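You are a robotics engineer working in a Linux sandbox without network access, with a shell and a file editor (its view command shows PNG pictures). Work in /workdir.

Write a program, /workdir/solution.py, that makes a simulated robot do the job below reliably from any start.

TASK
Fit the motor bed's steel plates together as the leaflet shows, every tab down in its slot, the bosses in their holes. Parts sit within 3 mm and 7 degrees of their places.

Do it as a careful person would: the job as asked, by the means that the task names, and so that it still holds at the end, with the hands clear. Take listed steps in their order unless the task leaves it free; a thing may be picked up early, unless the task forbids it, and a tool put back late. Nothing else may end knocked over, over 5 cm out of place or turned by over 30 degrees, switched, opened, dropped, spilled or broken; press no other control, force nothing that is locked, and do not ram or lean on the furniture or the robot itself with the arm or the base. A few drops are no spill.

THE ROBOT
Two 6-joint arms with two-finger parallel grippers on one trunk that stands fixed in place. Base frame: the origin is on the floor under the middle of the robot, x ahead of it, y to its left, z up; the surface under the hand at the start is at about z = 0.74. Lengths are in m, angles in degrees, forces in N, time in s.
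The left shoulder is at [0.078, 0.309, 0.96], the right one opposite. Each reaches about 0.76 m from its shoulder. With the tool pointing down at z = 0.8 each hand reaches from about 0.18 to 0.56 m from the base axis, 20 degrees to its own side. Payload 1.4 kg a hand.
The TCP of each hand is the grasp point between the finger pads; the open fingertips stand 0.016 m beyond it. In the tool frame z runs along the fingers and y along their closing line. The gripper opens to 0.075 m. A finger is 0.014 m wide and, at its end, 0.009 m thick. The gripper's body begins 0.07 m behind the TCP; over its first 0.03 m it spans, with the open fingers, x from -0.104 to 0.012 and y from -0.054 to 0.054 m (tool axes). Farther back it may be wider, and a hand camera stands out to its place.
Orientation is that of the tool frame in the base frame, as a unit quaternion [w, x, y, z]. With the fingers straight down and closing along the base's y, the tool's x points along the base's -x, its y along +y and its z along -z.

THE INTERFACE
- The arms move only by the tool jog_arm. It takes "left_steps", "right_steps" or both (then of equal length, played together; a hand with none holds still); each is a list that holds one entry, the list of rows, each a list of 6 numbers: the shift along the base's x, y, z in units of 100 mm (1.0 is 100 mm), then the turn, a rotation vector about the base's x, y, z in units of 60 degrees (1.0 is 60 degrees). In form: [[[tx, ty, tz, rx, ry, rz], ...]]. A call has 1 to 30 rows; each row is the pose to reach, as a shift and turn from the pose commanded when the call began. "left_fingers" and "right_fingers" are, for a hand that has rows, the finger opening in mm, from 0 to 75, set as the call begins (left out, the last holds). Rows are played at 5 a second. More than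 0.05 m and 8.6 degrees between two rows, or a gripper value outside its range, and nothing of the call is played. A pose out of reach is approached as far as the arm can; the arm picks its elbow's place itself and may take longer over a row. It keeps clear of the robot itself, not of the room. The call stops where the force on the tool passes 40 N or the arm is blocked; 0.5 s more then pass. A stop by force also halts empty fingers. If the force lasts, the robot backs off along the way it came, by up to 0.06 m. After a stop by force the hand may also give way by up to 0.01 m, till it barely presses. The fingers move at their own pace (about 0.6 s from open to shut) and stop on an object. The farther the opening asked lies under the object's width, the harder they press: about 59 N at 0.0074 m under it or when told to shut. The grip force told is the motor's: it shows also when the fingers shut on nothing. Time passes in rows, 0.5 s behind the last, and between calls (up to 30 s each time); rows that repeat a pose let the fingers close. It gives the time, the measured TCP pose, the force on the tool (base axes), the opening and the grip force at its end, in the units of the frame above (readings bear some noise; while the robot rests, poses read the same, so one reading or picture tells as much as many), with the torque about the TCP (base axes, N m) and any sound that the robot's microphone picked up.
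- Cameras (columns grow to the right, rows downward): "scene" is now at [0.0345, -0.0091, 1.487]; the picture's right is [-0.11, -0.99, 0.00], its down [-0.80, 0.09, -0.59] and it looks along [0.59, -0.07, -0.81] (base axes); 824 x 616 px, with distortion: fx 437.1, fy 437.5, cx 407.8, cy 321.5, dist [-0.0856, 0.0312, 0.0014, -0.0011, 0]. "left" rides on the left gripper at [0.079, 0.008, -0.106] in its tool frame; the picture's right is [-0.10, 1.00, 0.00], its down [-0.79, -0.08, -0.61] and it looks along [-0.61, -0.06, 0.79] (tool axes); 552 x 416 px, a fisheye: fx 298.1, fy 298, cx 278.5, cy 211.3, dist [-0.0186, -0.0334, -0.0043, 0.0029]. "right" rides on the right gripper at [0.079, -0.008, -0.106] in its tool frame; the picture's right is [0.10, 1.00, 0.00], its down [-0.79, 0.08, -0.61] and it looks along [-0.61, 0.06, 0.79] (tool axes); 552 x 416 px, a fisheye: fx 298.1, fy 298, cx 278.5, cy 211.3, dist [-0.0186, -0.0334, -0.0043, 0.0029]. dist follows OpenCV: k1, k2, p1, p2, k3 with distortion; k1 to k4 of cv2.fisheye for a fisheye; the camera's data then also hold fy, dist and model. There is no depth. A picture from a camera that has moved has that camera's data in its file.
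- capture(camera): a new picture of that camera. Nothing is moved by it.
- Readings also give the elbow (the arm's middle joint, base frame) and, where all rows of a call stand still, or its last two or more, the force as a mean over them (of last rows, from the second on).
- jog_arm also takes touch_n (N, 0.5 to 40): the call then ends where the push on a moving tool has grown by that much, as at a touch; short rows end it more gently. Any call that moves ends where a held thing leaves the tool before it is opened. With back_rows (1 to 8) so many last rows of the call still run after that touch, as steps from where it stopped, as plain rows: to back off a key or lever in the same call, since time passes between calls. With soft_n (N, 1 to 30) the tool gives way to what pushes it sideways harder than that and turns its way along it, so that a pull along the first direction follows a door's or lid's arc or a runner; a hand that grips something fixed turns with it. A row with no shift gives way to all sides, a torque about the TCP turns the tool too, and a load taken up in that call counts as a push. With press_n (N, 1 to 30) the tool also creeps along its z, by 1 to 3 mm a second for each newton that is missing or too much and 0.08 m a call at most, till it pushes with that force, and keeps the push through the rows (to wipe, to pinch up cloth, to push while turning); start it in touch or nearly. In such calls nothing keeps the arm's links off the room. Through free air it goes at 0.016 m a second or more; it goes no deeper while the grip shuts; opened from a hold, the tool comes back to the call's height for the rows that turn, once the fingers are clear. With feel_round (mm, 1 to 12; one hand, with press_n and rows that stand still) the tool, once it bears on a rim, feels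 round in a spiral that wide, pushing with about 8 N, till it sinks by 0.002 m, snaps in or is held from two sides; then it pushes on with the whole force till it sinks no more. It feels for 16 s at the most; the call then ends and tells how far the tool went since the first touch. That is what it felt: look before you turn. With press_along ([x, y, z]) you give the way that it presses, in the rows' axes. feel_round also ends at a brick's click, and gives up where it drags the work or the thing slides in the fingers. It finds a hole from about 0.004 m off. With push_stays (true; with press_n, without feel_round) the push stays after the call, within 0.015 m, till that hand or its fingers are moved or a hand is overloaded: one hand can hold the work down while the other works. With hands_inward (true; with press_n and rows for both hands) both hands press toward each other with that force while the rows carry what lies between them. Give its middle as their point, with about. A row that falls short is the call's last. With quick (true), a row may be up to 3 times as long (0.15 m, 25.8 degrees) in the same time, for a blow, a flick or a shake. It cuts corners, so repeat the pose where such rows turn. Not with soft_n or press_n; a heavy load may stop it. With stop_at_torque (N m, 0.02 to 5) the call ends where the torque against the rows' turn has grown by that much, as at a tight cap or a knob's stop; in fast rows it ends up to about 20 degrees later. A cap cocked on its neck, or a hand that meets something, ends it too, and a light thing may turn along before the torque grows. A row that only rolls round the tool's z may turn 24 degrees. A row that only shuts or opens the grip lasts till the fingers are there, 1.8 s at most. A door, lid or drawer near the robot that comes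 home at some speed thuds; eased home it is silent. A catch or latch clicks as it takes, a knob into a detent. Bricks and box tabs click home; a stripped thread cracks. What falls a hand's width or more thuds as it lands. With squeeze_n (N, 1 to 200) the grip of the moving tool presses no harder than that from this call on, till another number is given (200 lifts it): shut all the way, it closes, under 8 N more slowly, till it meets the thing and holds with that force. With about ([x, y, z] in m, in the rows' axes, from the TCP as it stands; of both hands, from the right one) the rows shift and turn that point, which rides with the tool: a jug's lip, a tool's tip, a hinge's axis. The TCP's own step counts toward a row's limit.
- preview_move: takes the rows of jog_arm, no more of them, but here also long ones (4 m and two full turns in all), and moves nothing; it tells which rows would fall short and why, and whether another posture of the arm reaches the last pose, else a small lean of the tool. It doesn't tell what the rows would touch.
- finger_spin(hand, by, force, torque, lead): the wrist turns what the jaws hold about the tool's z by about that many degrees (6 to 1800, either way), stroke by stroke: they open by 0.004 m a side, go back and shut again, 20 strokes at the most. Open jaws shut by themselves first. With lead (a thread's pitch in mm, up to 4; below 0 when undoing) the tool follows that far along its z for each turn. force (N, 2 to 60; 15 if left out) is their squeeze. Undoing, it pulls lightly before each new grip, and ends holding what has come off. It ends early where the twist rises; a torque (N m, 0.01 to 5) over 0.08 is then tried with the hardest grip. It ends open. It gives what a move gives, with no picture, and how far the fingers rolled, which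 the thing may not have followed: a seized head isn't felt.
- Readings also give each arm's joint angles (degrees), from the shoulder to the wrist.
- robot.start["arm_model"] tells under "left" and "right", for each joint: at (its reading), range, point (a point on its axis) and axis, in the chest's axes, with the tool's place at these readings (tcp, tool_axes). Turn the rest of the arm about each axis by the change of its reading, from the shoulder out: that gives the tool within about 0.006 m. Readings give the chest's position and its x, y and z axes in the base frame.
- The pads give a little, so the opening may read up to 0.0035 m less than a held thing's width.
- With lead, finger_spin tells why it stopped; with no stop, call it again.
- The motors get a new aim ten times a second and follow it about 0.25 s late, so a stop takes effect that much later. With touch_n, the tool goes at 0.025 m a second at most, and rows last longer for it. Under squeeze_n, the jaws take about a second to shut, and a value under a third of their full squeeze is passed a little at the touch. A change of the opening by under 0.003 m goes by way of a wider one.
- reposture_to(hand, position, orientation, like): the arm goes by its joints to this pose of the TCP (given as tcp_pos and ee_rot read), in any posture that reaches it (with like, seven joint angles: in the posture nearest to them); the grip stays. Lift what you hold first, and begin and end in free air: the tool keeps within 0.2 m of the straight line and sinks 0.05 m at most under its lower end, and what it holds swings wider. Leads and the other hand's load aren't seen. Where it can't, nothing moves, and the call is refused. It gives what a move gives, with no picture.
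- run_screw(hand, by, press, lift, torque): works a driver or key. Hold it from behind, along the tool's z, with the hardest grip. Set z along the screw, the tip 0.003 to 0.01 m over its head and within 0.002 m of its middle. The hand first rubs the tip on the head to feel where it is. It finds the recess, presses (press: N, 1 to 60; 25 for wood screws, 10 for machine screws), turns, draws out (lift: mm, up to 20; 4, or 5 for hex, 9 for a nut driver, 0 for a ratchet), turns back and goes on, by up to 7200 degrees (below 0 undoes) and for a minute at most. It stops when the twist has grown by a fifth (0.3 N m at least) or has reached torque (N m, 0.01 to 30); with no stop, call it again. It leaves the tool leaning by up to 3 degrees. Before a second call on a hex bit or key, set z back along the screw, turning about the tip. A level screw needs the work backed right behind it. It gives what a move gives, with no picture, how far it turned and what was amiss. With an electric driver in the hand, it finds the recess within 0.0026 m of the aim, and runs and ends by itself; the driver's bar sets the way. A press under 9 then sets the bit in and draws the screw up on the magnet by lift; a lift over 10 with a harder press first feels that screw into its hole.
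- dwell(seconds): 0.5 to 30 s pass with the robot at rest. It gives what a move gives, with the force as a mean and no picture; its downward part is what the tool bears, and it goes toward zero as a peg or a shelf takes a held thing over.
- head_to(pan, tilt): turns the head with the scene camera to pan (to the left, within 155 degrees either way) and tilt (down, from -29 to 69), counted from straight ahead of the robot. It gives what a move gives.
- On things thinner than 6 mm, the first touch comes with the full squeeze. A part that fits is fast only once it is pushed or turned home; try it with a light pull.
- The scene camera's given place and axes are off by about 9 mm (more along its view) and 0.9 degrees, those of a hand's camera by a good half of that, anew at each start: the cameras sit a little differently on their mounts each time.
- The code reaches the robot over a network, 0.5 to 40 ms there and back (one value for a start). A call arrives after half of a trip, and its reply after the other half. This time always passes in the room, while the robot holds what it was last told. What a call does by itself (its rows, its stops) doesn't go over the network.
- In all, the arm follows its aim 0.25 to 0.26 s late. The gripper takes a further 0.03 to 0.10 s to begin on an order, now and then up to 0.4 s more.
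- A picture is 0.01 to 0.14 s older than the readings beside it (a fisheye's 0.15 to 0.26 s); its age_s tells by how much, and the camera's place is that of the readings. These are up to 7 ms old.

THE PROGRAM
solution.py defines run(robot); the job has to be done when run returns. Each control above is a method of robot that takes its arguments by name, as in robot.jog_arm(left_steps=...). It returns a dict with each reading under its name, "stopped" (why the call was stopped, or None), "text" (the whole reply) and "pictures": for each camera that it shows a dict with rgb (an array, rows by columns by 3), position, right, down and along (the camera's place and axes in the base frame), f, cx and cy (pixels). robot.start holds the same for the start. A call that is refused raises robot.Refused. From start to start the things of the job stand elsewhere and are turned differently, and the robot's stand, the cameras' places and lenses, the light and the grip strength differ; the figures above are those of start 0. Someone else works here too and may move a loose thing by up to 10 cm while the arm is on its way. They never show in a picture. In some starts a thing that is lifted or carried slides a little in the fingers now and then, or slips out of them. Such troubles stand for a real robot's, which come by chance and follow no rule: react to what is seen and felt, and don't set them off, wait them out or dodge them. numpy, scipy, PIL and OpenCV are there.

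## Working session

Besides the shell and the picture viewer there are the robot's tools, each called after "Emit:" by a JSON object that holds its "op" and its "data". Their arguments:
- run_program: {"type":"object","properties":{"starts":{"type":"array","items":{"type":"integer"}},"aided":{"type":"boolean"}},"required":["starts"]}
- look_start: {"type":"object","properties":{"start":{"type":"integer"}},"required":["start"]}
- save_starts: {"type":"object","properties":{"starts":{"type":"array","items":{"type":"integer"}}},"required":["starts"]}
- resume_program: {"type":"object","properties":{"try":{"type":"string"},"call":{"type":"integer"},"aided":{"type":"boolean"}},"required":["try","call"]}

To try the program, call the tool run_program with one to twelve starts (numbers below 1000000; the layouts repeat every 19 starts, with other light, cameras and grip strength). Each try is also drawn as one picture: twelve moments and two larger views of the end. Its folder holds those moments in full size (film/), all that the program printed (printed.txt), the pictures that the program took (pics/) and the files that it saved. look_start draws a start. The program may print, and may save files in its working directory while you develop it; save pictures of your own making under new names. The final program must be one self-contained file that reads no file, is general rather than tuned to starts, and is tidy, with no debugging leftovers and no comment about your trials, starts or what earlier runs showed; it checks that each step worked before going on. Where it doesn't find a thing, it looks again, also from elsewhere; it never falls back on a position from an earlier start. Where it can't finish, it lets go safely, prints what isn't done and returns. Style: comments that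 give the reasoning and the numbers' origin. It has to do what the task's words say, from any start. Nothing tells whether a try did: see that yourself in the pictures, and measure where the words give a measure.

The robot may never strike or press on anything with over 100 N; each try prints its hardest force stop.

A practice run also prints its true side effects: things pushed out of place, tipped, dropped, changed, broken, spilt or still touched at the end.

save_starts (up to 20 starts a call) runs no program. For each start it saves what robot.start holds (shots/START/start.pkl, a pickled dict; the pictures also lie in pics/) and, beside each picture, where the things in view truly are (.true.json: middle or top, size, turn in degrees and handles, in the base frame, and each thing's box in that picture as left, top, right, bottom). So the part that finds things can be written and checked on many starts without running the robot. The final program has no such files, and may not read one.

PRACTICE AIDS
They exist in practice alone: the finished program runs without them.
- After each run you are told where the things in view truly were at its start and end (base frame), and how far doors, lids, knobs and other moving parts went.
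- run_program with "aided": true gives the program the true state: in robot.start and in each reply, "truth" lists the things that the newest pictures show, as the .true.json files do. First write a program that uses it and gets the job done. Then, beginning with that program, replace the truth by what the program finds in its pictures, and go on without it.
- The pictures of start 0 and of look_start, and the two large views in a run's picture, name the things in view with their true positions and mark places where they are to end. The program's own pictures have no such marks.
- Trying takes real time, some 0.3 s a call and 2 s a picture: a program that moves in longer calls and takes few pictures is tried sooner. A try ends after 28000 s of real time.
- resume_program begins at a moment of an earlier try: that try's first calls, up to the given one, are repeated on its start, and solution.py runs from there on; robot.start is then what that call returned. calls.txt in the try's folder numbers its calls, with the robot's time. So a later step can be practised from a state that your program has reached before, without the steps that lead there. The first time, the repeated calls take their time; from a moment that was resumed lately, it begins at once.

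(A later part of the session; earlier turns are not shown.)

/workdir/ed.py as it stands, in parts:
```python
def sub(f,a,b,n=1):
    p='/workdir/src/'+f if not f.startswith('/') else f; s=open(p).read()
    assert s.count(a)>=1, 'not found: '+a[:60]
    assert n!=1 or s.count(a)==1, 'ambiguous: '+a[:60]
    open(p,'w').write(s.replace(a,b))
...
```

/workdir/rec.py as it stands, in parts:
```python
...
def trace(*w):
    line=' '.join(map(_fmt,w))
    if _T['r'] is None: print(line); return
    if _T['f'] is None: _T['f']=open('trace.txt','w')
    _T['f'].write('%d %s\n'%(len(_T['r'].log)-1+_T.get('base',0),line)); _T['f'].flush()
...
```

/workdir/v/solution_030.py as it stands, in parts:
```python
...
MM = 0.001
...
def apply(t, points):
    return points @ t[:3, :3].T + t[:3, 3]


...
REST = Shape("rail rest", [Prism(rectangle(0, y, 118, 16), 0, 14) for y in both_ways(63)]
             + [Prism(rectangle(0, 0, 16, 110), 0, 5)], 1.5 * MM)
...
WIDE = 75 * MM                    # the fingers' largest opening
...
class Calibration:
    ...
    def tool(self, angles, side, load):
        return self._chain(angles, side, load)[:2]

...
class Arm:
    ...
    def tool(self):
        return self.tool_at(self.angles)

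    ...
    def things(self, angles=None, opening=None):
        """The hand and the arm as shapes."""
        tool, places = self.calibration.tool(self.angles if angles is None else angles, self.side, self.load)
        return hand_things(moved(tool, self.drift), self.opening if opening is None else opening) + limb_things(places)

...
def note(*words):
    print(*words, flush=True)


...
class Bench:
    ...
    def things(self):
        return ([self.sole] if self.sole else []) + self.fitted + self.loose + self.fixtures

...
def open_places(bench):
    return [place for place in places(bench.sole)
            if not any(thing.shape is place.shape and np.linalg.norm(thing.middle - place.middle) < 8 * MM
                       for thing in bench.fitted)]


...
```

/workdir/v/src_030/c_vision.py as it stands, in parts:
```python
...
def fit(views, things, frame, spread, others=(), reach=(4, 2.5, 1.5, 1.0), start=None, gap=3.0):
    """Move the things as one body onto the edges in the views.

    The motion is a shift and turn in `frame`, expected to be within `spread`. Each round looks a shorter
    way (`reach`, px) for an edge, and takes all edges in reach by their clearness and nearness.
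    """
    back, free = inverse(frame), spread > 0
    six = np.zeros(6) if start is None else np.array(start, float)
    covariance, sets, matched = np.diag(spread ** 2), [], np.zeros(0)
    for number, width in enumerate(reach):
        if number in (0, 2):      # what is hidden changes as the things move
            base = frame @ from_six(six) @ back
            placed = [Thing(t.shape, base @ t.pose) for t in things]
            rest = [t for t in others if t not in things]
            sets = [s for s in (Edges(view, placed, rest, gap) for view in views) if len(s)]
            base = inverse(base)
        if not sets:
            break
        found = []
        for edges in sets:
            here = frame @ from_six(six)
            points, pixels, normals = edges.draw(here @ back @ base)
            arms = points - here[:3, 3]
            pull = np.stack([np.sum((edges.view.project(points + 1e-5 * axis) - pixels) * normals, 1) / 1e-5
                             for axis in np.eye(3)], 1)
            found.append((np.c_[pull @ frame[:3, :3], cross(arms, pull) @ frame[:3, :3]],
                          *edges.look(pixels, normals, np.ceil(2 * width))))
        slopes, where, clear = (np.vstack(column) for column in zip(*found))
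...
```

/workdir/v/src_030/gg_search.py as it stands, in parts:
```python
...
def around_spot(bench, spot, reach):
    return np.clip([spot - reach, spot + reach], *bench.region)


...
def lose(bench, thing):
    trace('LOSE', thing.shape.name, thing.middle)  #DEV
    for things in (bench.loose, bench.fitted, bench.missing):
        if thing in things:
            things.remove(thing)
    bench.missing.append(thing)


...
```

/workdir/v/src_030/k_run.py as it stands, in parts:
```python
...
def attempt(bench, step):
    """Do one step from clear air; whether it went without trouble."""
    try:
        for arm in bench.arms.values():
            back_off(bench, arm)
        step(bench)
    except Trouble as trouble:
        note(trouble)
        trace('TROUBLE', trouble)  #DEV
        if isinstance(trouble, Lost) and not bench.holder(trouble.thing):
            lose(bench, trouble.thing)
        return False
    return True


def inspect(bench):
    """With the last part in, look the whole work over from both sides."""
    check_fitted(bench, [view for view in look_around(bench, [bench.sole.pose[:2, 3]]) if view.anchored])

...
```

Emit:
{"op": "run_program", "data": {"starts": [105,106,107,108,109,110,111,112,113,114]}}

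```text
start 105: the program ran to its end; ended at 1566 s after 565 calls; force stops 0; side effects: none; picture: runs/030_start105/film.png
truly, at the start (base frame, m): square middle rib middle [0.351, 0.38, 0.779], turned -7.0 degrees; long rib middle [0.351, -0.288, 0.78], turned 9.0 degrees; sloped end rib middle [0.357, 0.431, 0.783], turned -7.0 degrees; lifting eye middle [0.293, -0.241, 0.78], turned 9.0 degrees; top rail middle [0.386, -0.011, 0.751], turned 6.0 degrees; square middle rib middle [0.345, 0.328, 0.779], turned -7.0 degrees; long rib middle [0.359, -0.342, 0.78], turned 9.0 degrees; sloped end rib middle [0.338, 0.276, 0.783], turned -7.0 degrees; lifting eye middle [0.392, -0.226, 0.78], turned 9.0 degrees; top rail middle [0.444, 0.058, 0.755], turned -177.0 degrees; round boss middle [0.218, -0.082, 0.75], turned 84.0 degrees; round boss middle [0.336, 0.122, 0.759], turned -146.0 degrees; round boss middle [0.576, -0.055, 0.751], turned -151.0 degrees; round boss middle [0.459, -0.13, 0.751], turned 90.0 degrees; sole plate middle [0.325, 0.015, 0.744], turned -90.0 degrees; long plate stand middle [0.351, -0.288, 0.753], turned -81.0 degrees
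truly, at the end (base frame, m): square middle rib middle [0.324, 0.04, 0.779], turned 0.0 degrees; long rib middle [0.353, 0.015, 0.772], turned 90.0 degrees; sloped end rib middle [0.325, 0.09, 0.776], turned 0.0 degrees; lifting eye middle [0.325, -0.11, 0.772], turned 0.0 degrees; top rail middle [0.278, 0.015, 0.807], turned 90.0 degrees; square middle rib middle [0.325, -0.01, 0.779], turned 0.0 degrees; sloped end rib middle [0.325, -0.06, 0.776], turned 0.0 degrees; lifting eye middle [0.325, 0.14, 0.772], turned 0.0 degrees; top rail middle [0.37, 0.015, 0.807], turned -90.0 degrees; round boss middle [0.278, 0.065, 0.816], turned 150.0 degrees; round boss middle [0.371, 0.065, 0.816], turned 128.0 degrees; round boss middle [0.278, -0.035, 0.816], turned -73.0 degrees; round boss middle [0.37, -0.035, 0.816], turned -108.0 degrees; short plate stand middle [0.348, 0.354, 0.753], turned -97.0 degrees; long plate stand middle [0.351, -0.288, 0.753], turned -81.0 degrees; scrap tray middle [0.39, -0.84, 0.756], turned -90.0 degrees
the lifting eye has slid too far in the fingers
All 14 parts are in their places.

start 106: the program ran to its end; ended at 1447 s after 540 calls; force stops 0; side effects: none; picture: runs/030_start106/film.png
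truly, at the start (base frame, m): square middle rib middle [0.477, 0.254, 0.779], turned 0.0 degrees; long rib middle [0.423, -0.408, 0.78], turned -5.0 degrees; sloped end rib middle [0.477, 0.306, 0.783], turned 0.0 degrees; lifting eye middle [0.378, -0.349, 0.78], turned -5.0 degrees; top rail middle [0.379, -0.041, 0.751], turned 138.0 degrees; square middle rib middle [0.476, 0.202, 0.779], turned 0.0 degrees; long rib middle [0.418, -0.463, 0.78], turned -5.0 degrees; sloped end rib middle [0.476, 0.15, 0.783], turned 0.0 degrees; lifting eye middle [0.478, -0.358, 0.78], turned -5.0 degrees; top rail middle [0.658, -0.028, 0.75], turned 122.0 degrees; round boss middle [0.674, 0.154, 0.751], turned 44.0 degrees; round boss middle [0.688, -0.31, 0.751], turned -122.0 degrees; round boss middle [0.419, -0.199, 0.759], turned 66.0 degrees; round boss middle [0.558, -0.237, 0.751], turned -116.0 degrees; sole plate middle [0.425, -0.085, 0.744], turned -90.0 degrees; long plate stand middle [0.423, -0.408, 0.753], turned -95.0 degrees
truly, at the end (base frame, m): square middle rib middle [0.425, -0.11, 0.779], turned 0.0 degrees; long rib middle [0.453, -0.085, 0.772], turned 90.0 degrees; sloped end rib middle [0.425, -0.01, 0.776], turned 0.0 degrees; lifting eye middle [0.425, -0.21, 0.772], turned 0.0 degrees; top rail middle [0.47, -0.085, 0.807], turned 90.0 degrees; square middle rib middle [0.425, -0.06, 0.779], turned 0.0 degrees; long rib middle [0.397, -0.085, 0.772], turned 90.0 degrees; sloped end rib middle [0.425, -0.16, 0.776], turned 0.0 degrees; lifting eye middle [0.425, 0.039, 0.772], turned 0.0 degrees; top rail middle [0.378, -0.085, 0.807], turned 90.0 degrees; round boss middle [0.378, -0.035, 0.816], turned 51.0 degrees; round boss middle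 [0.378, -0.135, 0.816], turned -4.0 degrees; round boss middle [0.471, -0.035, 0.816], turned -45.0 degrees; round boss middle [0.471, -0.135, 0.816], turned -118.0 degrees; long plate stand middle [0.423, -0.408, 0.753], turned -95.0 degrees; large gear middle [0.375, 0.83, 0.751], turned 180.0 degrees
the square middle rib slipped out of the fingers
the top rail is not where it was
All 14 parts are in their places.

start 107: the program crashed; ended at 1347 s after 480 calls; force stops 0; side effects: none; picture: runs/030_start107/film.png
truly, at the start (base frame, m): square middle rib middle [0.393, 0.317, 0.779], turned -29.0 degrees; long rib middle [0.332, -0.317, 0.78], turned -9.0 degrees; sloped end rib middle [0.418, 0.362, 0.783], turned -29.0 degrees; lifting eye middle [0.291, -0.255, 0.78], turned -9.0 degrees; top rail middle [0.327, -0.032, 0.751], turned -173.0 degrees; square middle rib middle [0.367, 0.272, 0.779], turned -29.0 degrees; long rib middle [0.323, -0.372, 0.78], turned -9.0 degrees; sloped end rib middle [0.342, 0.226, 0.783], turned -29.0 degrees; lifting eye middle [0.39, -0.271, 0.78], turned -9.0 degrees; top rail middle [0.536, 0.039, 0.757], turned -68.0 degrees; round boss middle [0.539, -0.38, 0.751], turned 153.0 degrees; round boss middle [0.555, -0.322, 0.751], turned 129.0 degrees; round boss middle [0.243, -0.208, 0.75], turned 2.0 degrees; round boss middle [0.331, -0.091, 0.759], turned -61.0 degrees; sole plate middle [0.325, -0.035, 0.744], turned -90.0 degrees; long plate stand middle [0.332, -0.317, 0.753], turned -99.0 degrees
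truly, at the end (base frame, m): square middle rib middle [0.325, -0.01, 0.779], turned 0.0 degrees; long rib middle [0.353, -0.035, 0.772], turned 90.0 degrees; sloped end rib middle [0.325, -0.11, 0.776], turned 0.0 degrees; lifting eye middle [0.325, -0.16, 0.772], turned 0.0 degrees; top rail middle [0.279, -0.036, 0.808], turned -90.0 degrees; square middle rib middle [0.325, -0.06, 0.779], turned 0.0 degrees; long rib middle [0.297, -0.035, 0.772], turned 90.0 degrees; sloped end rib middle [0.325, 0.04, 0.776], turned 0.0 degrees; lifting eye middle [0.325, 0.09, 0.772], turned 0.0 degrees; top rail middle [0.371, -0.034, 0.808], turned -90.0 degrees; round boss middle [0.57, -0.351, 0.751], turned -27.0 degrees; round boss middle [0.555, -0.321, 0.751], turned 129.0 degrees; round boss middle [0.445, -0.447, 0.75], turned -82.0 degrees; round boss middle [0.472, 0.184, 0.751], turned -34.0 degrees; boss block middle [0.515, -0.185, 0.746], turned -90.0 degrees; long plate stand middle [0.332, -0.317, 0.753], turned -99.0 degrees
the round boss slipped out of the fingers
the round boss slipped out of the fingers
Traceback (most recent call last):
  File "solution.py", line 2955, in run
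    do_job(bench)
    ~~~~~~^^^^^^^
  File "solution.py", line 2934, in do_job
    steps += 1 if attempt(bench, next_step) else 4
                  ~~~~~~~^^^^^^^^^^^^^^^^^^
  File "solution.py", line 2917, in attempt
    step(bench)
    ~~~~^^^^^^^
  File "solution.py", line 2887, in next_step
    return search(bench)
  File "solution.py", line 1806, in search
    find_missing(bench, [bench.look(arm.hand) for arm in near], [])
    ~~~~~~~~~~~~^^^^^^^^^^^^^^^^^^^^^^^^^^^^^^^^^^^^^^^^^^^^^^^^^^^
  File "solution.py", line 1787, in find_missing
    if find_near(bench, clearest(views, trial.middle, 3), trial, 14 * MM).good]
       ~~~~~~~~~^^^^^^^^^^^^^^^^^^^^^^^^^^^^^^^^^^^^^^^^^^^^^^^^^^^^^^^^^
  File "solution.py", line 1695, in find_near
    result = refit(views, thing, bench.things, spread, frame, [about(thing.middle, turn(EZ, a)) for a in turns], offsets)
  File "solution.py", line 1488, in refit
    thing.pose, result.support = result.motion @ thing.pose, telling(result, thing.shape)
                                                             ~~~~~~~^^^^^^^^^^^^^^^^^^^^^
  File "solution.py", line 1478, in telling
    inner = np.hypot(*BOSS.points[np.concatenate([edges.index for edges in result.sets]), :2].T) < 8 * MM
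                                  ~~~~~~~~~~~~~~^^^^^^^^^^^^^^^^^^^^^^^^^^^^^^^^^^^^^^^^
ValueError: need at least one array to concatenate

start 108: the program ran to its end; ended at 1561 s after 585 calls; force stops 0; side effects: none; picture: runs/030_start108/film.png
truly, at the start (base frame, m): square middle rib middle [0.517, 0.284, 0.779], turned -3.0 degrees; long rib middle [0.488, -0.354, 0.78], turned -6.0 degrees; sloped end rib middle [0.52, 0.336, 0.783], turned -3.0 degrees; lifting eye middle [0.444, -0.294, 0.78], turned -6.0 degrees; top rail middle [0.717, 0.139, 0.743], turned -73.0 degrees; square middle rib middle [0.514, 0.232, 0.779], turned -3.0 degrees; long rib middle [0.482, -0.409, 0.78], turned -6.0 degrees; sloped end rib middle [0.511, 0.18, 0.783], turned -3.0 degrees; lifting eye middle [0.543, -0.305, 0.78], turned -6.0 degrees; top rail middle [0.446, -0.031, 0.751], turned -141.0 degrees; round boss middle [0.746, -0.091, 0.751], turned 13.0 degrees; round boss middle [0.407, -0.179, 0.759], turned -178.0 degrees; round boss middle [0.491, -0.169, 0.759], turned 64.0 degrees; round boss middle [0.542, -0.2, 0.759], turned 94.0 degrees; short plate stand middle [0.515, 0.258, 0.753], turned -93.0 degrees; long plate stand middle [0.488, -0.354, 0.753], turned -96.0 degrees
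truly, at the end (base frame, m): square middle rib middle [0.475, -0.06, 0.779], turned 0.0 degrees; long rib middle [0.503, -0.085, 0.772], turned 90.0 degrees; sloped end rib middle [0.475, -0.01, 0.776], turned 0.0 degrees; lifting eye middle [0.475, -0.21, 0.772], turned 1.0 degrees; top rail middle [0.428, -0.084, 0.808], turned -90.0 degrees; square middle rib middle [0.475, -0.11, 0.779], turned 0.0 degrees; long rib middle [0.447, -0.085, 0.772], turned 90.0 degrees; sloped end rib middle [0.475, -0.16, 0.776], turned 0.0 degrees; lifting eye middle [0.475, 0.04, 0.772], turned 0.0 degrees; top rail middle [0.52, -0.085, 0.807], turned 90.0 degrees; round boss middle [0.429, -0.034, 0.816], turned -2.0 degrees; round boss middle [0.52, -0.035, 0.816], turned -176.0 degrees; round boss middle [0.428, -0.134, 0.816], turned -111.0 degrees; round boss middle [0.52, -0.136, 0.816], turned -159.0 degrees; long plate stand middle [0.488, -0.354, 0.753], turned -96.0 degrees; large gear middle [0.425, 0.83, 0.751], turned 180.0 degrees
the round boss slipped out of the fingers
the round boss is not where it was
the round boss is not quite where it was
All 14 parts are in their places.

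start 109: the program ran to its end; ended at 1356 s after 501 calls; force stops 0; side effects: none; picture: runs/030_start109/film.png
truly, at the start (base frame, m): square middle rib middle [0.455, 0.41, 0.779], turned 7.0 degrees; long rib middle [0.385, -0.247, 0.78], turned 8.0 degrees; sloped end rib middle [0.448, 0.462, 0.783], turned 7.0 degrees; lifting eye middle [0.328, -0.2, 0.78], turned 8.0 degrees; top rail middle [0.328, 0.061, 0.751], turned -34.0 degrees; square middle rib middle [0.461, 0.359, 0.779], turned 7.0 degrees; long rib middle [0.393, -0.302, 0.78], turned 8.0 degrees; sloped end rib middle [0.467, 0.307, 0.783], turned 7.0 degrees; lifting eye middle [0.427, -0.186, 0.78], turned 8.0 degrees; top rail middle [0.498, 0.12, 0.756], turned 128.0 degrees; round boss middle [0.587, 0.292, 0.751], turned -133.0 degrees; round boss middle [0.667, -0.189, 0.751], turned 28.0 degrees; round boss middle [0.49, -0.123, 0.751], turned -106.0 degrees; round boss middle [0.5, -0.031, 0.751], turned 154.0 degrees; short plate stand middle [0.458, 0.384, 0.753], turned -83.0 degrees; long plate stand middle [0.385, -0.247, 0.753], turned -82.0 degrees
truly, at the end (base frame, m): square middle rib middle [0.374, 0.04, 0.779], turned 0.0 degrees; long rib middle [0.403, 0.065, 0.772], turned 90.0 degrees; sloped end rib middle [0.375, -0.01, 0.776], turned 0.0 degrees; lifting eye middle [0.375, -0.06, 0.772], turned 0.0 degrees; top rail middle [0.42, 0.065, 0.808], turned 90.0 degrees; square middle rib middle [0.374, 0.09, 0.779], turned 0.0 degrees; long rib middle [0.347, 0.065, 0.772], turned 90.0 degrees; sloped end rib middle [0.375, 0.14, 0.776], turned 0.0 degrees; lifting eye middle [0.375, 0.19, 0.772], turned 0.0 degrees; top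 rail middle [0.328, 0.064, 0.808], turned 90.0 degrees; round boss middle [0.42, 0.115, 0.816], turned -137.0 degrees; round boss middle [0.328, 0.114, 0.816], turned 142.0 degrees; round boss middle [0.42, 0.014, 0.816], turned -41.0 degrees; round boss middle [0.328, 0.014, 0.816], turned -74.0 degrees; short plate stand middle [0.458, 0.384, 0.753], turned -83.0 degrees; scrap tray middle [0.44, -0.79, 0.756], turned -90.0 degrees
All 14 parts are in their places.

start 110: the program ran to its end; ended at 1551 s after 559 calls; force stops 0; side effects: none; picture: runs/030_start110/film.png
truly, at the start (base frame, m): square middle rib middle [0.391, 0.372, 0.779], turned 8.0 degrees; long rib middle [0.335, -0.252, 0.78], turned -11.0 degrees; sloped end rib middle [0.383, 0.423, 0.783], turned 8.0 degrees; lifting eye middle [0.296, -0.189, 0.78], turned -11.0 degrees; top rail middle [0.528, -0.019, 0.75], turned -179.0 degrees; square middle rib middle [0.398, 0.32, 0.779], turned 8.0 degrees; long rib middle [0.325, -0.306, 0.78], turned -11.0 degrees; sloped end rib middle [0.406, 0.269, 0.783], turned 8.0 degrees; lifting eye middle [0.395, -0.207, 0.78], turned -11.0 degrees; top rail middle [0.262, 0.039, 0.751], turned 67.0 degrees; round boss middle [0.589, 0.044, 0.751], turned 165.0 degrees; round boss middle [0.567, -0.107, 0.751], turned 134.0 degrees; round boss middle [0.622, -0.2, 0.751], turned 123.0 degrees; round boss middle [0.296, -0.092, 0.759], turned -176.0 degrees; long plate stand middle [0.335, -0.252, 0.753], turned -101.0 degrees; boss block middle [0.515, -0.135, 0.746], turned -90.0 degrees
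truly, at the end (base frame, m): square middle rib middle [0.325, -0.01, 0.779], turned 0.0 degrees; long rib middle [0.353, 0.015, 0.772], turned 90.0 degrees; sloped end rib middle [0.325, -0.06, 0.776], turned 0.0 degrees; lifting eye middle [0.325, -0.11, 0.772], turned 1.0 degrees; top rail middle [0.278, 0.016, 0.808], turned 90.0 degrees; square middle rib middle [0.325, 0.04, 0.779], turned 0.0 degrees; long rib middle [0.297, 0.015, 0.772], turned 90.0 degrees; sloped end rib middle [0.325, 0.09, 0.776], turned 0.0 degrees; lifting eye middle [0.325, 0.14, 0.772], turned 0.0 degrees; top rail middle [0.371, 0.015, 0.808], turned 90.0 degrees; round boss middle [0.278, 0.065, 0.816], turned 94.0 degrees; round boss middle [0.371, 0.065, 0.816], turned 151.0 degrees; round boss middle [0.278, -0.034, 0.816], turned -134.0 degrees; round boss middle [0.37, -0.035, 0.816], turned -110.0 degrees; short plate stand middle [0.394, 0.346, 0.753], turned -82.0 degrees; long plate stand middle [0.335, -0.252, 0.753], turned -101.0 degrees
the round boss is not quite where it was
All 14 parts are in their places.

start 111: the program ran to its end; ended at 1759 s after 642 calls; force stops 0; side effects: none; picture: runs/030_start111/film.png
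truly, at the start (base frame, m): square middle rib middle [0.475, 0.358, 0.779], turned 37.0 degrees; long rib middle [0.488, -0.247, 0.78], turned 2.0 degrees; sloped end rib middle [0.444, 0.399, 0.783], turned 37.0 degrees; lifting eye middle [0.436, -0.194, 0.78], turned 2.0 degrees; top rail middle [0.748, 0.118, 0.743], turned -86.0 degrees; square middle rib middle [0.506, 0.316, 0.779], turned 37.0 degrees; long rib middle [0.49, -0.302, 0.78], turned 2.0 degrees; sloped end rib middle [0.538, 0.275, 0.783], turned 37.0 degrees; lifting eye middle [0.536, -0.19, 0.78], turned 2.0 degrees; top rail middle [0.666, -0.048, 0.755], turned -173.0 degrees; round boss middle [0.75, -0.148, 0.751], turned -100.0 degrees; round boss middle [0.397, 0.016, 0.759], turned 43.0 degrees; round boss middle [0.375, -0.037, 0.751], turned 96.0 degrees; round boss middle [0.475, 0.074, 0.759], turned 97.0 degrees; short plate stand middle [0.491, 0.337, 0.753], turned -53.0 degrees; long plate stand middle [0.488, -0.247, 0.753], turned -88.0 degrees
truly, at the end (base frame, m): square middle rib middle [0.474, 0.04, 0.779], turned 0.0 degrees; long rib middle [0.503, 0.015, 0.772], turned 90.0 degrees; sloped end rib middle [0.475, 0.09, 0.776], turned 0.0 degrees; lifting eye middle [0.475, -0.11, 0.772], turned 1.0 degrees; top rail middle [0.52, 0.015, 0.808], turned -90.0 degrees; square middle rib middle [0.475, -0.01, 0.779], turned 0.0 degrees; long rib middle [0.447, 0.015, 0.772], turned 90.0 degrees; sloped end rib middle [0.475, -0.06, 0.776], turned 0.0 degrees; lifting eye middle [0.475, 0.14, 0.772], turned 1.0 degrees; top rail middle [0.428, 0.015, 0.808], turned -90.0 degrees; round boss middle [0.428, 0.065, 0.816], turned -36.0 degrees; round boss middle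 [0.52, -0.035, 0.816], turned -56.0 degrees; round boss middle [0.428, -0.035, 0.816], turned 85.0 degrees; round boss middle [0.52, 0.066, 0.816], turned -15.0 degrees; short plate stand middle [0.491, 0.337, 0.753], turned -53.0 degrees
the top rail is not where it was
the top rail is not where it was
the top rail or something beside it is in the way of the fingers
the right arm: the pose is out of reach
All 14 parts are in their places.

start 112: the program ran to its end; ended at 1390 s after 515 calls; force stops 0; side effects: none; picture: runs/030_start112/film.png
truly, at the start (base frame, m): square middle rib middle [0.476, 0.38, 0.779], turned 23.0 degrees; long rib middle [0.5, -0.275, 0.78], turned 0.0 degrees; sloped end rib middle [0.455, 0.428, 0.783], turned 23.0 degrees; lifting eye middle [0.45, -0.22, 0.78], turned 0.0 degrees; top rail middle [0.554, 0.058, 0.751], turned -152.0 degrees; square middle rib middle [0.496, 0.332, 0.779], turned 23.0 degrees; long rib middle [0.5, -0.33, 0.78], turned 0.0 degrees; sloped end rib middle [0.516, 0.284, 0.783], turned 23.0 degrees; lifting eye middle [0.55, -0.22, 0.78], turned 0.0 degrees; top rail middle [0.499, 0.174, 0.753], turned -177.0 degrees; round boss middle [0.737, 0.259, 0.751], turned 85.0 degrees; round boss middle [0.556, -0.12, 0.759], turned 85.0 degrees; round boss middle [0.423, -0.394, 0.751], turned -4.0 degrees; round boss middle [0.604, -0.116, 0.751], turned 53.0 degrees; long plate stand middle [0.5, -0.275, 0.753], turned -90.0 degrees; short plate stand middle [0.486, 0.356, 0.753], turned -67.0 degrees
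truly, at the end (base frame, m): square middle rib middle [0.475, 0.04, 0.779], turned 0.0 degrees; long rib middle [0.503, 0.015, 0.772], turned 90.0 degrees; sloped end rib middle [0.475, -0.06, 0.776], turned 0.0 degrees; lifting eye middle [0.475, -0.11, 0.772], turned 0.0 degrees; top rail middle [0.521, 0.014, 0.808], turned -90.0 degrees; square middle rib middle [0.475, -0.01, 0.779], turned 0.0 degrees; long rib middle [0.447, 0.015, 0.772], turned 90.0 degrees; sloped end rib middle [0.475, 0.09, 0.776], turned 0.0 degrees; lifting eye middle [0.475, 0.14, 0.772], turned 1.0 degrees; top rail middle [0.428, 0.016, 0.807], turned 90.0 degrees; round boss middle [0.428, 0.066, 0.816], turned 104.0 degrees; round boss middle [0.521, -0.036, 0.816], turned 17.0 degrees; round boss middle [0.521, 0.065, 0.816], turned -2.0 degrees; round boss middle [0.428, -0.035, 0.816], turned 79.0 degrees; short plate stand middle [0.486, 0.356, 0.753], turned -67.0 degrees; long plate stand middle [0.5, -0.275, 0.753], turned -90.0 degrees
All 14 parts are in their places.

start 113: the program ran to its end; ended at 1401 s after 512 calls; force stops 0; side effects: none; picture: runs/030_start113/film.png
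truly, at the start (base frame, m): square middle rib middle [0.432, 0.295, 0.779], turned -17.0 degrees; long rib middle [0.456, -0.327, 0.78], turned 0.0 degrees; sloped end rib middle [0.447, 0.345, 0.783], turned -17.0 degrees; lifting eye middle [0.407, -0.271, 0.78], turned 0.0 degrees; top rail middle [0.617, -0.184, 0.755], turned 0.0 degrees; square middle rib middle [0.417, 0.246, 0.779], turned -17.0 degrees; long rib middle [0.456, -0.382, 0.78], turned 0.0 degrees; sloped end rib middle [0.402, 0.196, 0.783], turned -17.0 degrees; lifting eye middle [0.507, -0.272, 0.78], turned 0.0 degrees; top rail middle [0.63, 0.18, 0.752], turned -87.0 degrees; round boss middle [0.552, -0.112, 0.751], turned 31.0 degrees; round boss middle [0.441, -0.125, 0.759], turned 13.0 degrees; round boss middle [0.437, -0.217, 0.751], turned 137.0 degrees; round boss middle [0.418, -0.472, 0.751], turned -108.0 degrees; sole plate middle [0.425, -0.035, 0.744], turned -90.0 degrees; short plate stand middle [0.425, 0.271, 0.753], turned -107.0 degrees
truly, at the end (base frame, m): square middle rib middle [0.425, -0.01, 0.779], turned 0.0 degrees; long rib middle [0.453, -0.035, 0.772], turned 90.0 degrees; sloped end rib middle [0.425, 0.04, 0.776], turned 0.0 degrees; lifting eye middle [0.425, -0.16, 0.772], turned 0.0 degrees; top rail middle [0.47, -0.035, 0.808], turned 90.0 degrees; square middle rib middle [0.425, -0.06, 0.779], turned 0.0 degrees; long rib middle [0.397, -0.035, 0.772], turned 90.0 degrees; sloped end rib middle [0.425, -0.11, 0.776], turned 0.0 degrees; lifting eye middle [0.425, 0.09, 0.772], turned 0.0 degrees; top rail middle [0.378, -0.035, 0.808], turned -90.0 degrees; round boss middle [0.378, 0.015, 0.816], turned 8.0 degrees; round boss middle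 [0.47, 0.015, 0.816], turned 32.0 degrees; round boss middle [0.378, -0.085, 0.816], turned 97.0 degrees; round boss middle [0.47, -0.086, 0.816], turned -83.0 degrees; long plate stand middle [0.456, -0.327, 0.753], turned -90.0 degrees; short plate stand middle [0.425, 0.271, 0.753], turned -107.0 degrees
the top rail is not where it was
All 14 parts are in their places.

start 114: the program ran to its end; ended at 1753 s after 669 calls; force stops 0; side effects: none; picture: runs/030_start114/film.png
truly, at the start (base frame, m): square middle rib middle [0.537, 0.297, 0.779], turned -3.0 degrees; long rib middle [0.445, -0.342, 0.78], turned -11.0 degrees; sloped end rib middle [0.54, 0.349, 0.783], turned -3.0 degrees; lifting eye middle [0.407, -0.278, 0.78], turned -11.0 degrees; top rail middle [0.443, 0.068, 0.751], turned -2.0 degrees; square middle rib middle [0.534, 0.245, 0.779], turned -3.0 degrees; long rib middle [0.434, -0.396, 0.78], turned -11.0 degrees; sloped end rib middle [0.531, 0.193, 0.783], turned -3.0 degrees; lifting eye middle [0.505, -0.298, 0.78], turned -11.0 degrees; top rail middle [0.696, 0.051, 0.743], turned 83.0 degrees; round boss middle [0.386, -0.111, 0.758], turned 179.0 degrees; round boss middle [0.48, -0.016, 0.759], turned 86.0 degrees; round boss middle [0.546, -0.082, 0.751], turned 134.0 degrees; round boss middle [0.552, -0.205, 0.751], turned 1.0 degrees; long plate stand middle [0.445, -0.342, 0.753], turned -101.0 degrees; sole plate middle [0.425, -0.035, 0.744], turned -90.0 degrees
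truly, at the end (base frame, m): square middle rib middle [0.425, -0.06, 0.779], turned 0.0 degrees; long rib middle [0.453, -0.035, 0.772], turned 90.0 degrees; sloped end rib middle [0.425, -0.11, 0.776], turned 0.0 degrees; lifting eye middle [0.425, -0.16, 0.772], turned 0.0 degrees; top rail middle [0.378, -0.035, 0.807], turned -90.0 degrees; square middle rib middle [0.425, -0.01, 0.779], turned 0.0 degrees; long rib middle [0.397, -0.035, 0.772], turned 90.0 degrees; sloped end rib middle [0.425, 0.04, 0.776], turned 0.0 degrees; lifting eye middle [0.425, 0.09, 0.772], turned 0.0 degrees; top rail middle [0.47, -0.034, 0.807], turned 90.0 degrees; round boss middle [0.47, 0.016, 0.816], turned 8.0 degrees; round boss middle [0.378, 0.016, 0.816], turned -41.0 degrees; round boss middle [0.378, -0.085, 0.816], turned 88.0 degrees; round boss middle [0.471, -0.085, 0.816], turned -13.0 degrees; long plate stand middle [0.445, -0.341, 0.753], turned -101.0 degrees; short plate stand middle [0.536, 0.271, 0.753], turned -93.0 degrees
the top rail slipped out of the fingers
the long rib slipped out of the fingers
the left arm: the pose is out of reach
the left arm: the pose is out of reach
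the left arm: the pose is out of reach
the top rail slipped out of the fingers
All 14 parts are in their places.
```

View /workdir/runs/030_start107/film.png

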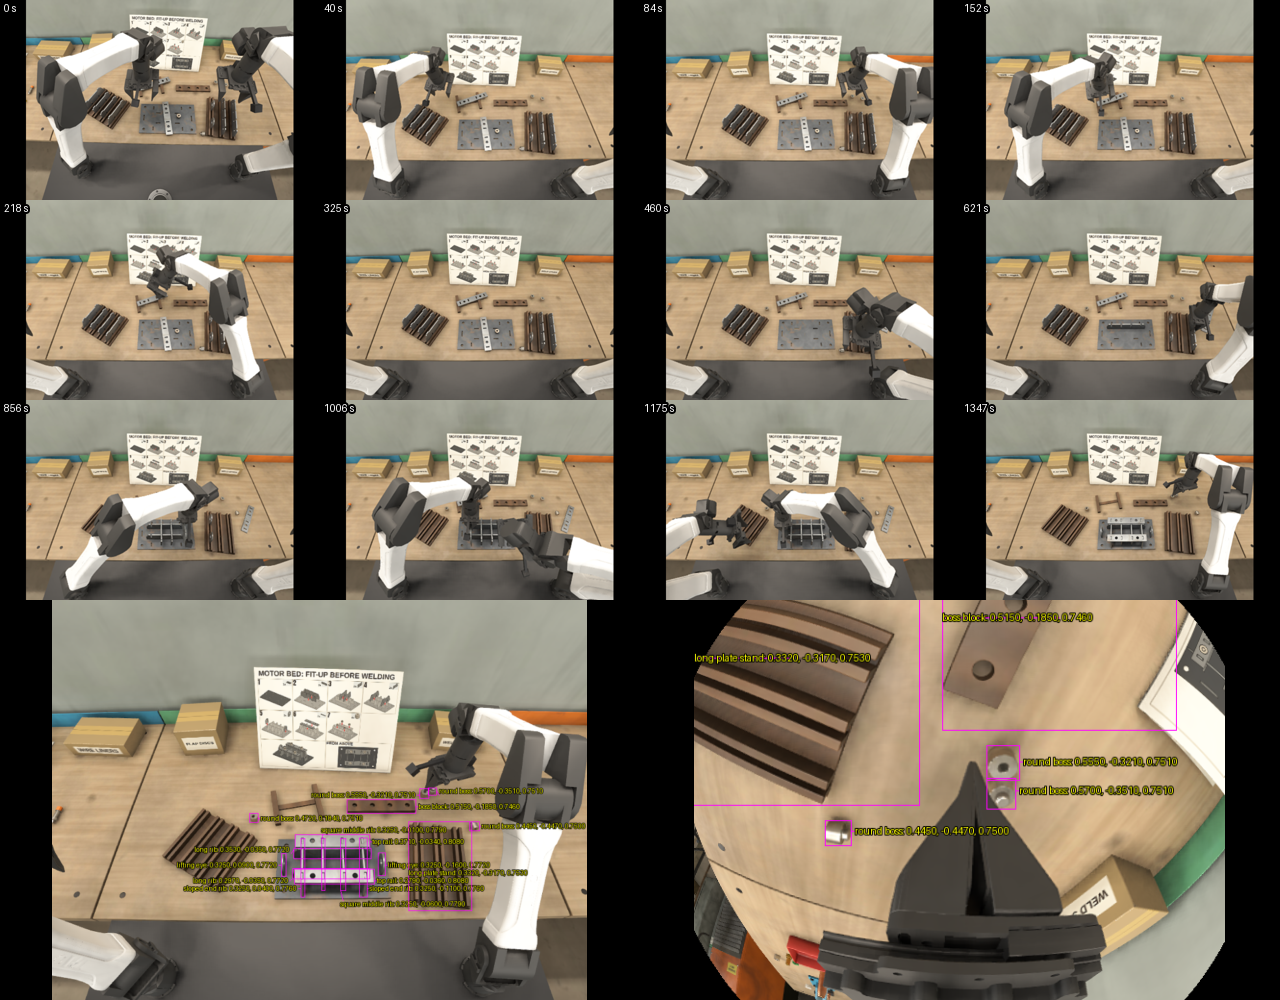

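```bash
cd /workdir; for d in runs/02[3-79]_start*; do [ -f $d/trace.txt ] && grep -v -E "checkpoint|^[0-9]+ +(review|guesses|near)" $d/trace.txt | grep -B1 -A0 "slipped out" | grep -v "^--" | cut -c1-70 | paste - - | sed "s|^|${d#runs/} |"; done; tail -12 runs/030_start107/calls.txt
```

```text
023_start20 38 PUT round boss [0.426 0.450 0.754] [0.00 0.00 1.00]	40 TROUBLE the round boss slipped out of the fingers
023_start20 55 PUT top rail [0.396 -0.570 0.743] [0.00 0.00 1.00]	58 TROUBLE the top rail slipped out of the fingers
023_start31 136 width 4.50	138 TROUBLE the square middle rib slipped out of the fingers
024_start47 98 PUT top rail [0.444 0.480 0.743] [0.00 0.00 1.00]	99 TROUBLE the top rail slipped out of the fingers
024_start47 414   hover [-1.10 -1.93 -1.62 -0.40 0.72 -0.10] 3.76	419 TROUBLE the top rail slipped out of the fingers
024_start48 87 width 33.30	88 TROUBLE the top rail slipped out of the fingers
025_start66 53 PUT round boss [0.457 -0.360 0.754] [0.00 0.00 1.00]	54 TROUBLE the round boss slipped out of the fingers
025_start66 77 PUT round boss [0.457 -0.360 0.754] [0.00 0.00 1.00]	78 TROUBLE the round boss slipped out of the fingers
025_start66 191 width 4.90	192 TROUBLE the long rib slipped out of the fingers
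025_start66 504 width 33.00	505 TROUBLE the top rail slipped out of the fingers
025_start67 89 PUT round boss [0.438 -0.420 0.751] [0.97 0.24 0.00]	90 TROUBLE the round boss slipped out of the fingers
027_start72 322   press [0.00 0.00 -3.50] -> [0.91 -1.19 5.96 5.63 -0.26 -0.05]	323 TROUBLE the lifting eye slipped out of the fingers
027_start72 433 width 20.50	434 TROUBLE the round boss slipped out of the fingers
027_start73 64 PUT round boss [0.465 -0.360 0.754] [0.00 0.00 1.00]	66 TROUBLE the round boss slipped out of the fingers
027_start73 106 width 33.70	107 TROUBLE the top rail slipped out of the fingers
027_start73 399 width 33.20	400 TROUBLE the top rail slipped out of the fingers
027_start77 53 width 20.10	54 TROUBLE the round boss slipped out of the fingers
027_start77 253 width 4.60	254 TROUBLE the sloped end rib slipped out of the fingers
027_start77 294   high [2.58 1.83 40.37 0.34 -0.23 0.21] goal [0.000 0.000 0.000]	295 TROUBLE the lifting eye slipped out of the fingers
027_start81 388 width 33.10	390 TROUBLE the top rail slipped out of the fingers
029_start102 428 width 33.30	429 TROUBLE the top rail slipped out of the fingers
469 1320.2 s jog_arm
470 1324.3 s jog_arm
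471 1330.1 s jog_arm
472 1335.5 s jog_arm
473 1335.5 s capture
474 1336.8 s jog_arm
475 1338.5 s jog_arm
476 1339.9 s jog_arm
477 1342.5 s jog_arm
478 1346.0 s jog_arm
479 1346.8 s reposture_to
480 1346.8 s capture
```

```bash
cd /workdir && cat > /tmp/e.py <<'E'
from ed import *
sub('c_vision.py','''    covariance, sets, matched = np.diag(spread ** 2), [], np.zeros(0)
''','''    covariance, sets = np.diag(spread ** 2), []
''')
sub('c_vision.py','''        if not sets:
            break
        found = []''','''        if not sets:
            matched = np.zeros(0)
            break
        found = []''')
sub('gg_search.py','''    return np.clip([spot - reach, spot + reach], *bench.region)''','''    spot = np.clip(spot, *bench.region)
    return np.clip([spot - reach, spot + reach], *bench.region)''')
sub('k_run.py','''            lose(bench, trouble.thing)
        return False
    return True
''','''            lose(bench, trouble.thing)
        return False
    except Exception as fault:    # whatever else goes wrong, the hands must not be left holding a part over the work
        note(f"a step failed: {fault!r}")
        trace('TROUBLE Error', traceback.format_exc())  #DEV
        return False
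    return True
''')
E
PYTHONPATH=. python3 /tmp/e.py && cat > e12.py <<'E'
# dev only: the hand lets go of chosen parts at a random moment of the hold, to practise the recovery
_take=take; _follow=Arm.follow; _S={'left':None}; _ff=find_fixture
def take(bench,plan):
    n=len(bench.fitted)
    if n in _S['when'] and plan.thing.shape is open_places(bench)[0].shape: _S['when'].remove(n); _S['left']=int(_S['rng'].integers(4,42))
    _take(bench,plan)
def _cut(self,path,push=None,bear=1.0,fingers=None,shake=None):
    if self.held and _S['left'] is not None and push is None and shake is None:
        if _S['left']<len(path):
            n,_S['left']=max(1,_S['left']),None; _follow(self,path[:n]); trace('STAGED DROP',self.held.shape.name,apply(self.tool@self.grip,self.held.shape.middle))
            _follow(self,(list(path[n:])+[path[-1]]*2)[:2],fingers=min(self.opening+14*MM,WIDE)); _follow(self,[self.goal]*3,fingers=0)
            return
        _S['left']-=len(path)
    return _follow(self,path,push,bear,fingers,shake)
Arm.follow=_cut
def find_fixture(edge_map,things,yaws,known):
    place,result=_ff(edge_map,things,yaws,known)
    if things[0].shape is REST and _S['doubt']: _S['doubt']=False; trace('STAGED doubt',result.support); result.support=0.4
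    return place,result
_run=run
def run(robot):
    _S['rng']=np.random.default_rng(int(robot.start['pictures']['scene']['rgb'][::7,::7].sum())+int(open('/workdir/v/seed').read()))
    _S['when']={int(_S['rng'].choice(g)) for g in ((1,2,3,4,5,6,7),(8,9,10,11,12,13))}; _S['doubt']=_S['rng'].random()<0.2
    _run(robot)
E
echo 5100 > v/limit; ls v/stop v/peek 2>&1 | head -2; cat v/seed; python3 build.py rec.py e7.py e12.py && rm -rf v/src_031 && cp -r src v/src_031; df -h /workdir | tail -1; timeout 100 python3 t75.py 3
```

```text
ls: cannot access 'v/stop': No such file or directory
ls: cannot access 'v/peek': No such file or directory
1
3135 lines
/dev/vda        252G  6.4G   75G   8% /
3 0.82:0/0 0.69:0/36 9s | 0.83:0/0 0.72:0/91 0.72:0/2 0.70:0/1 5s |
```

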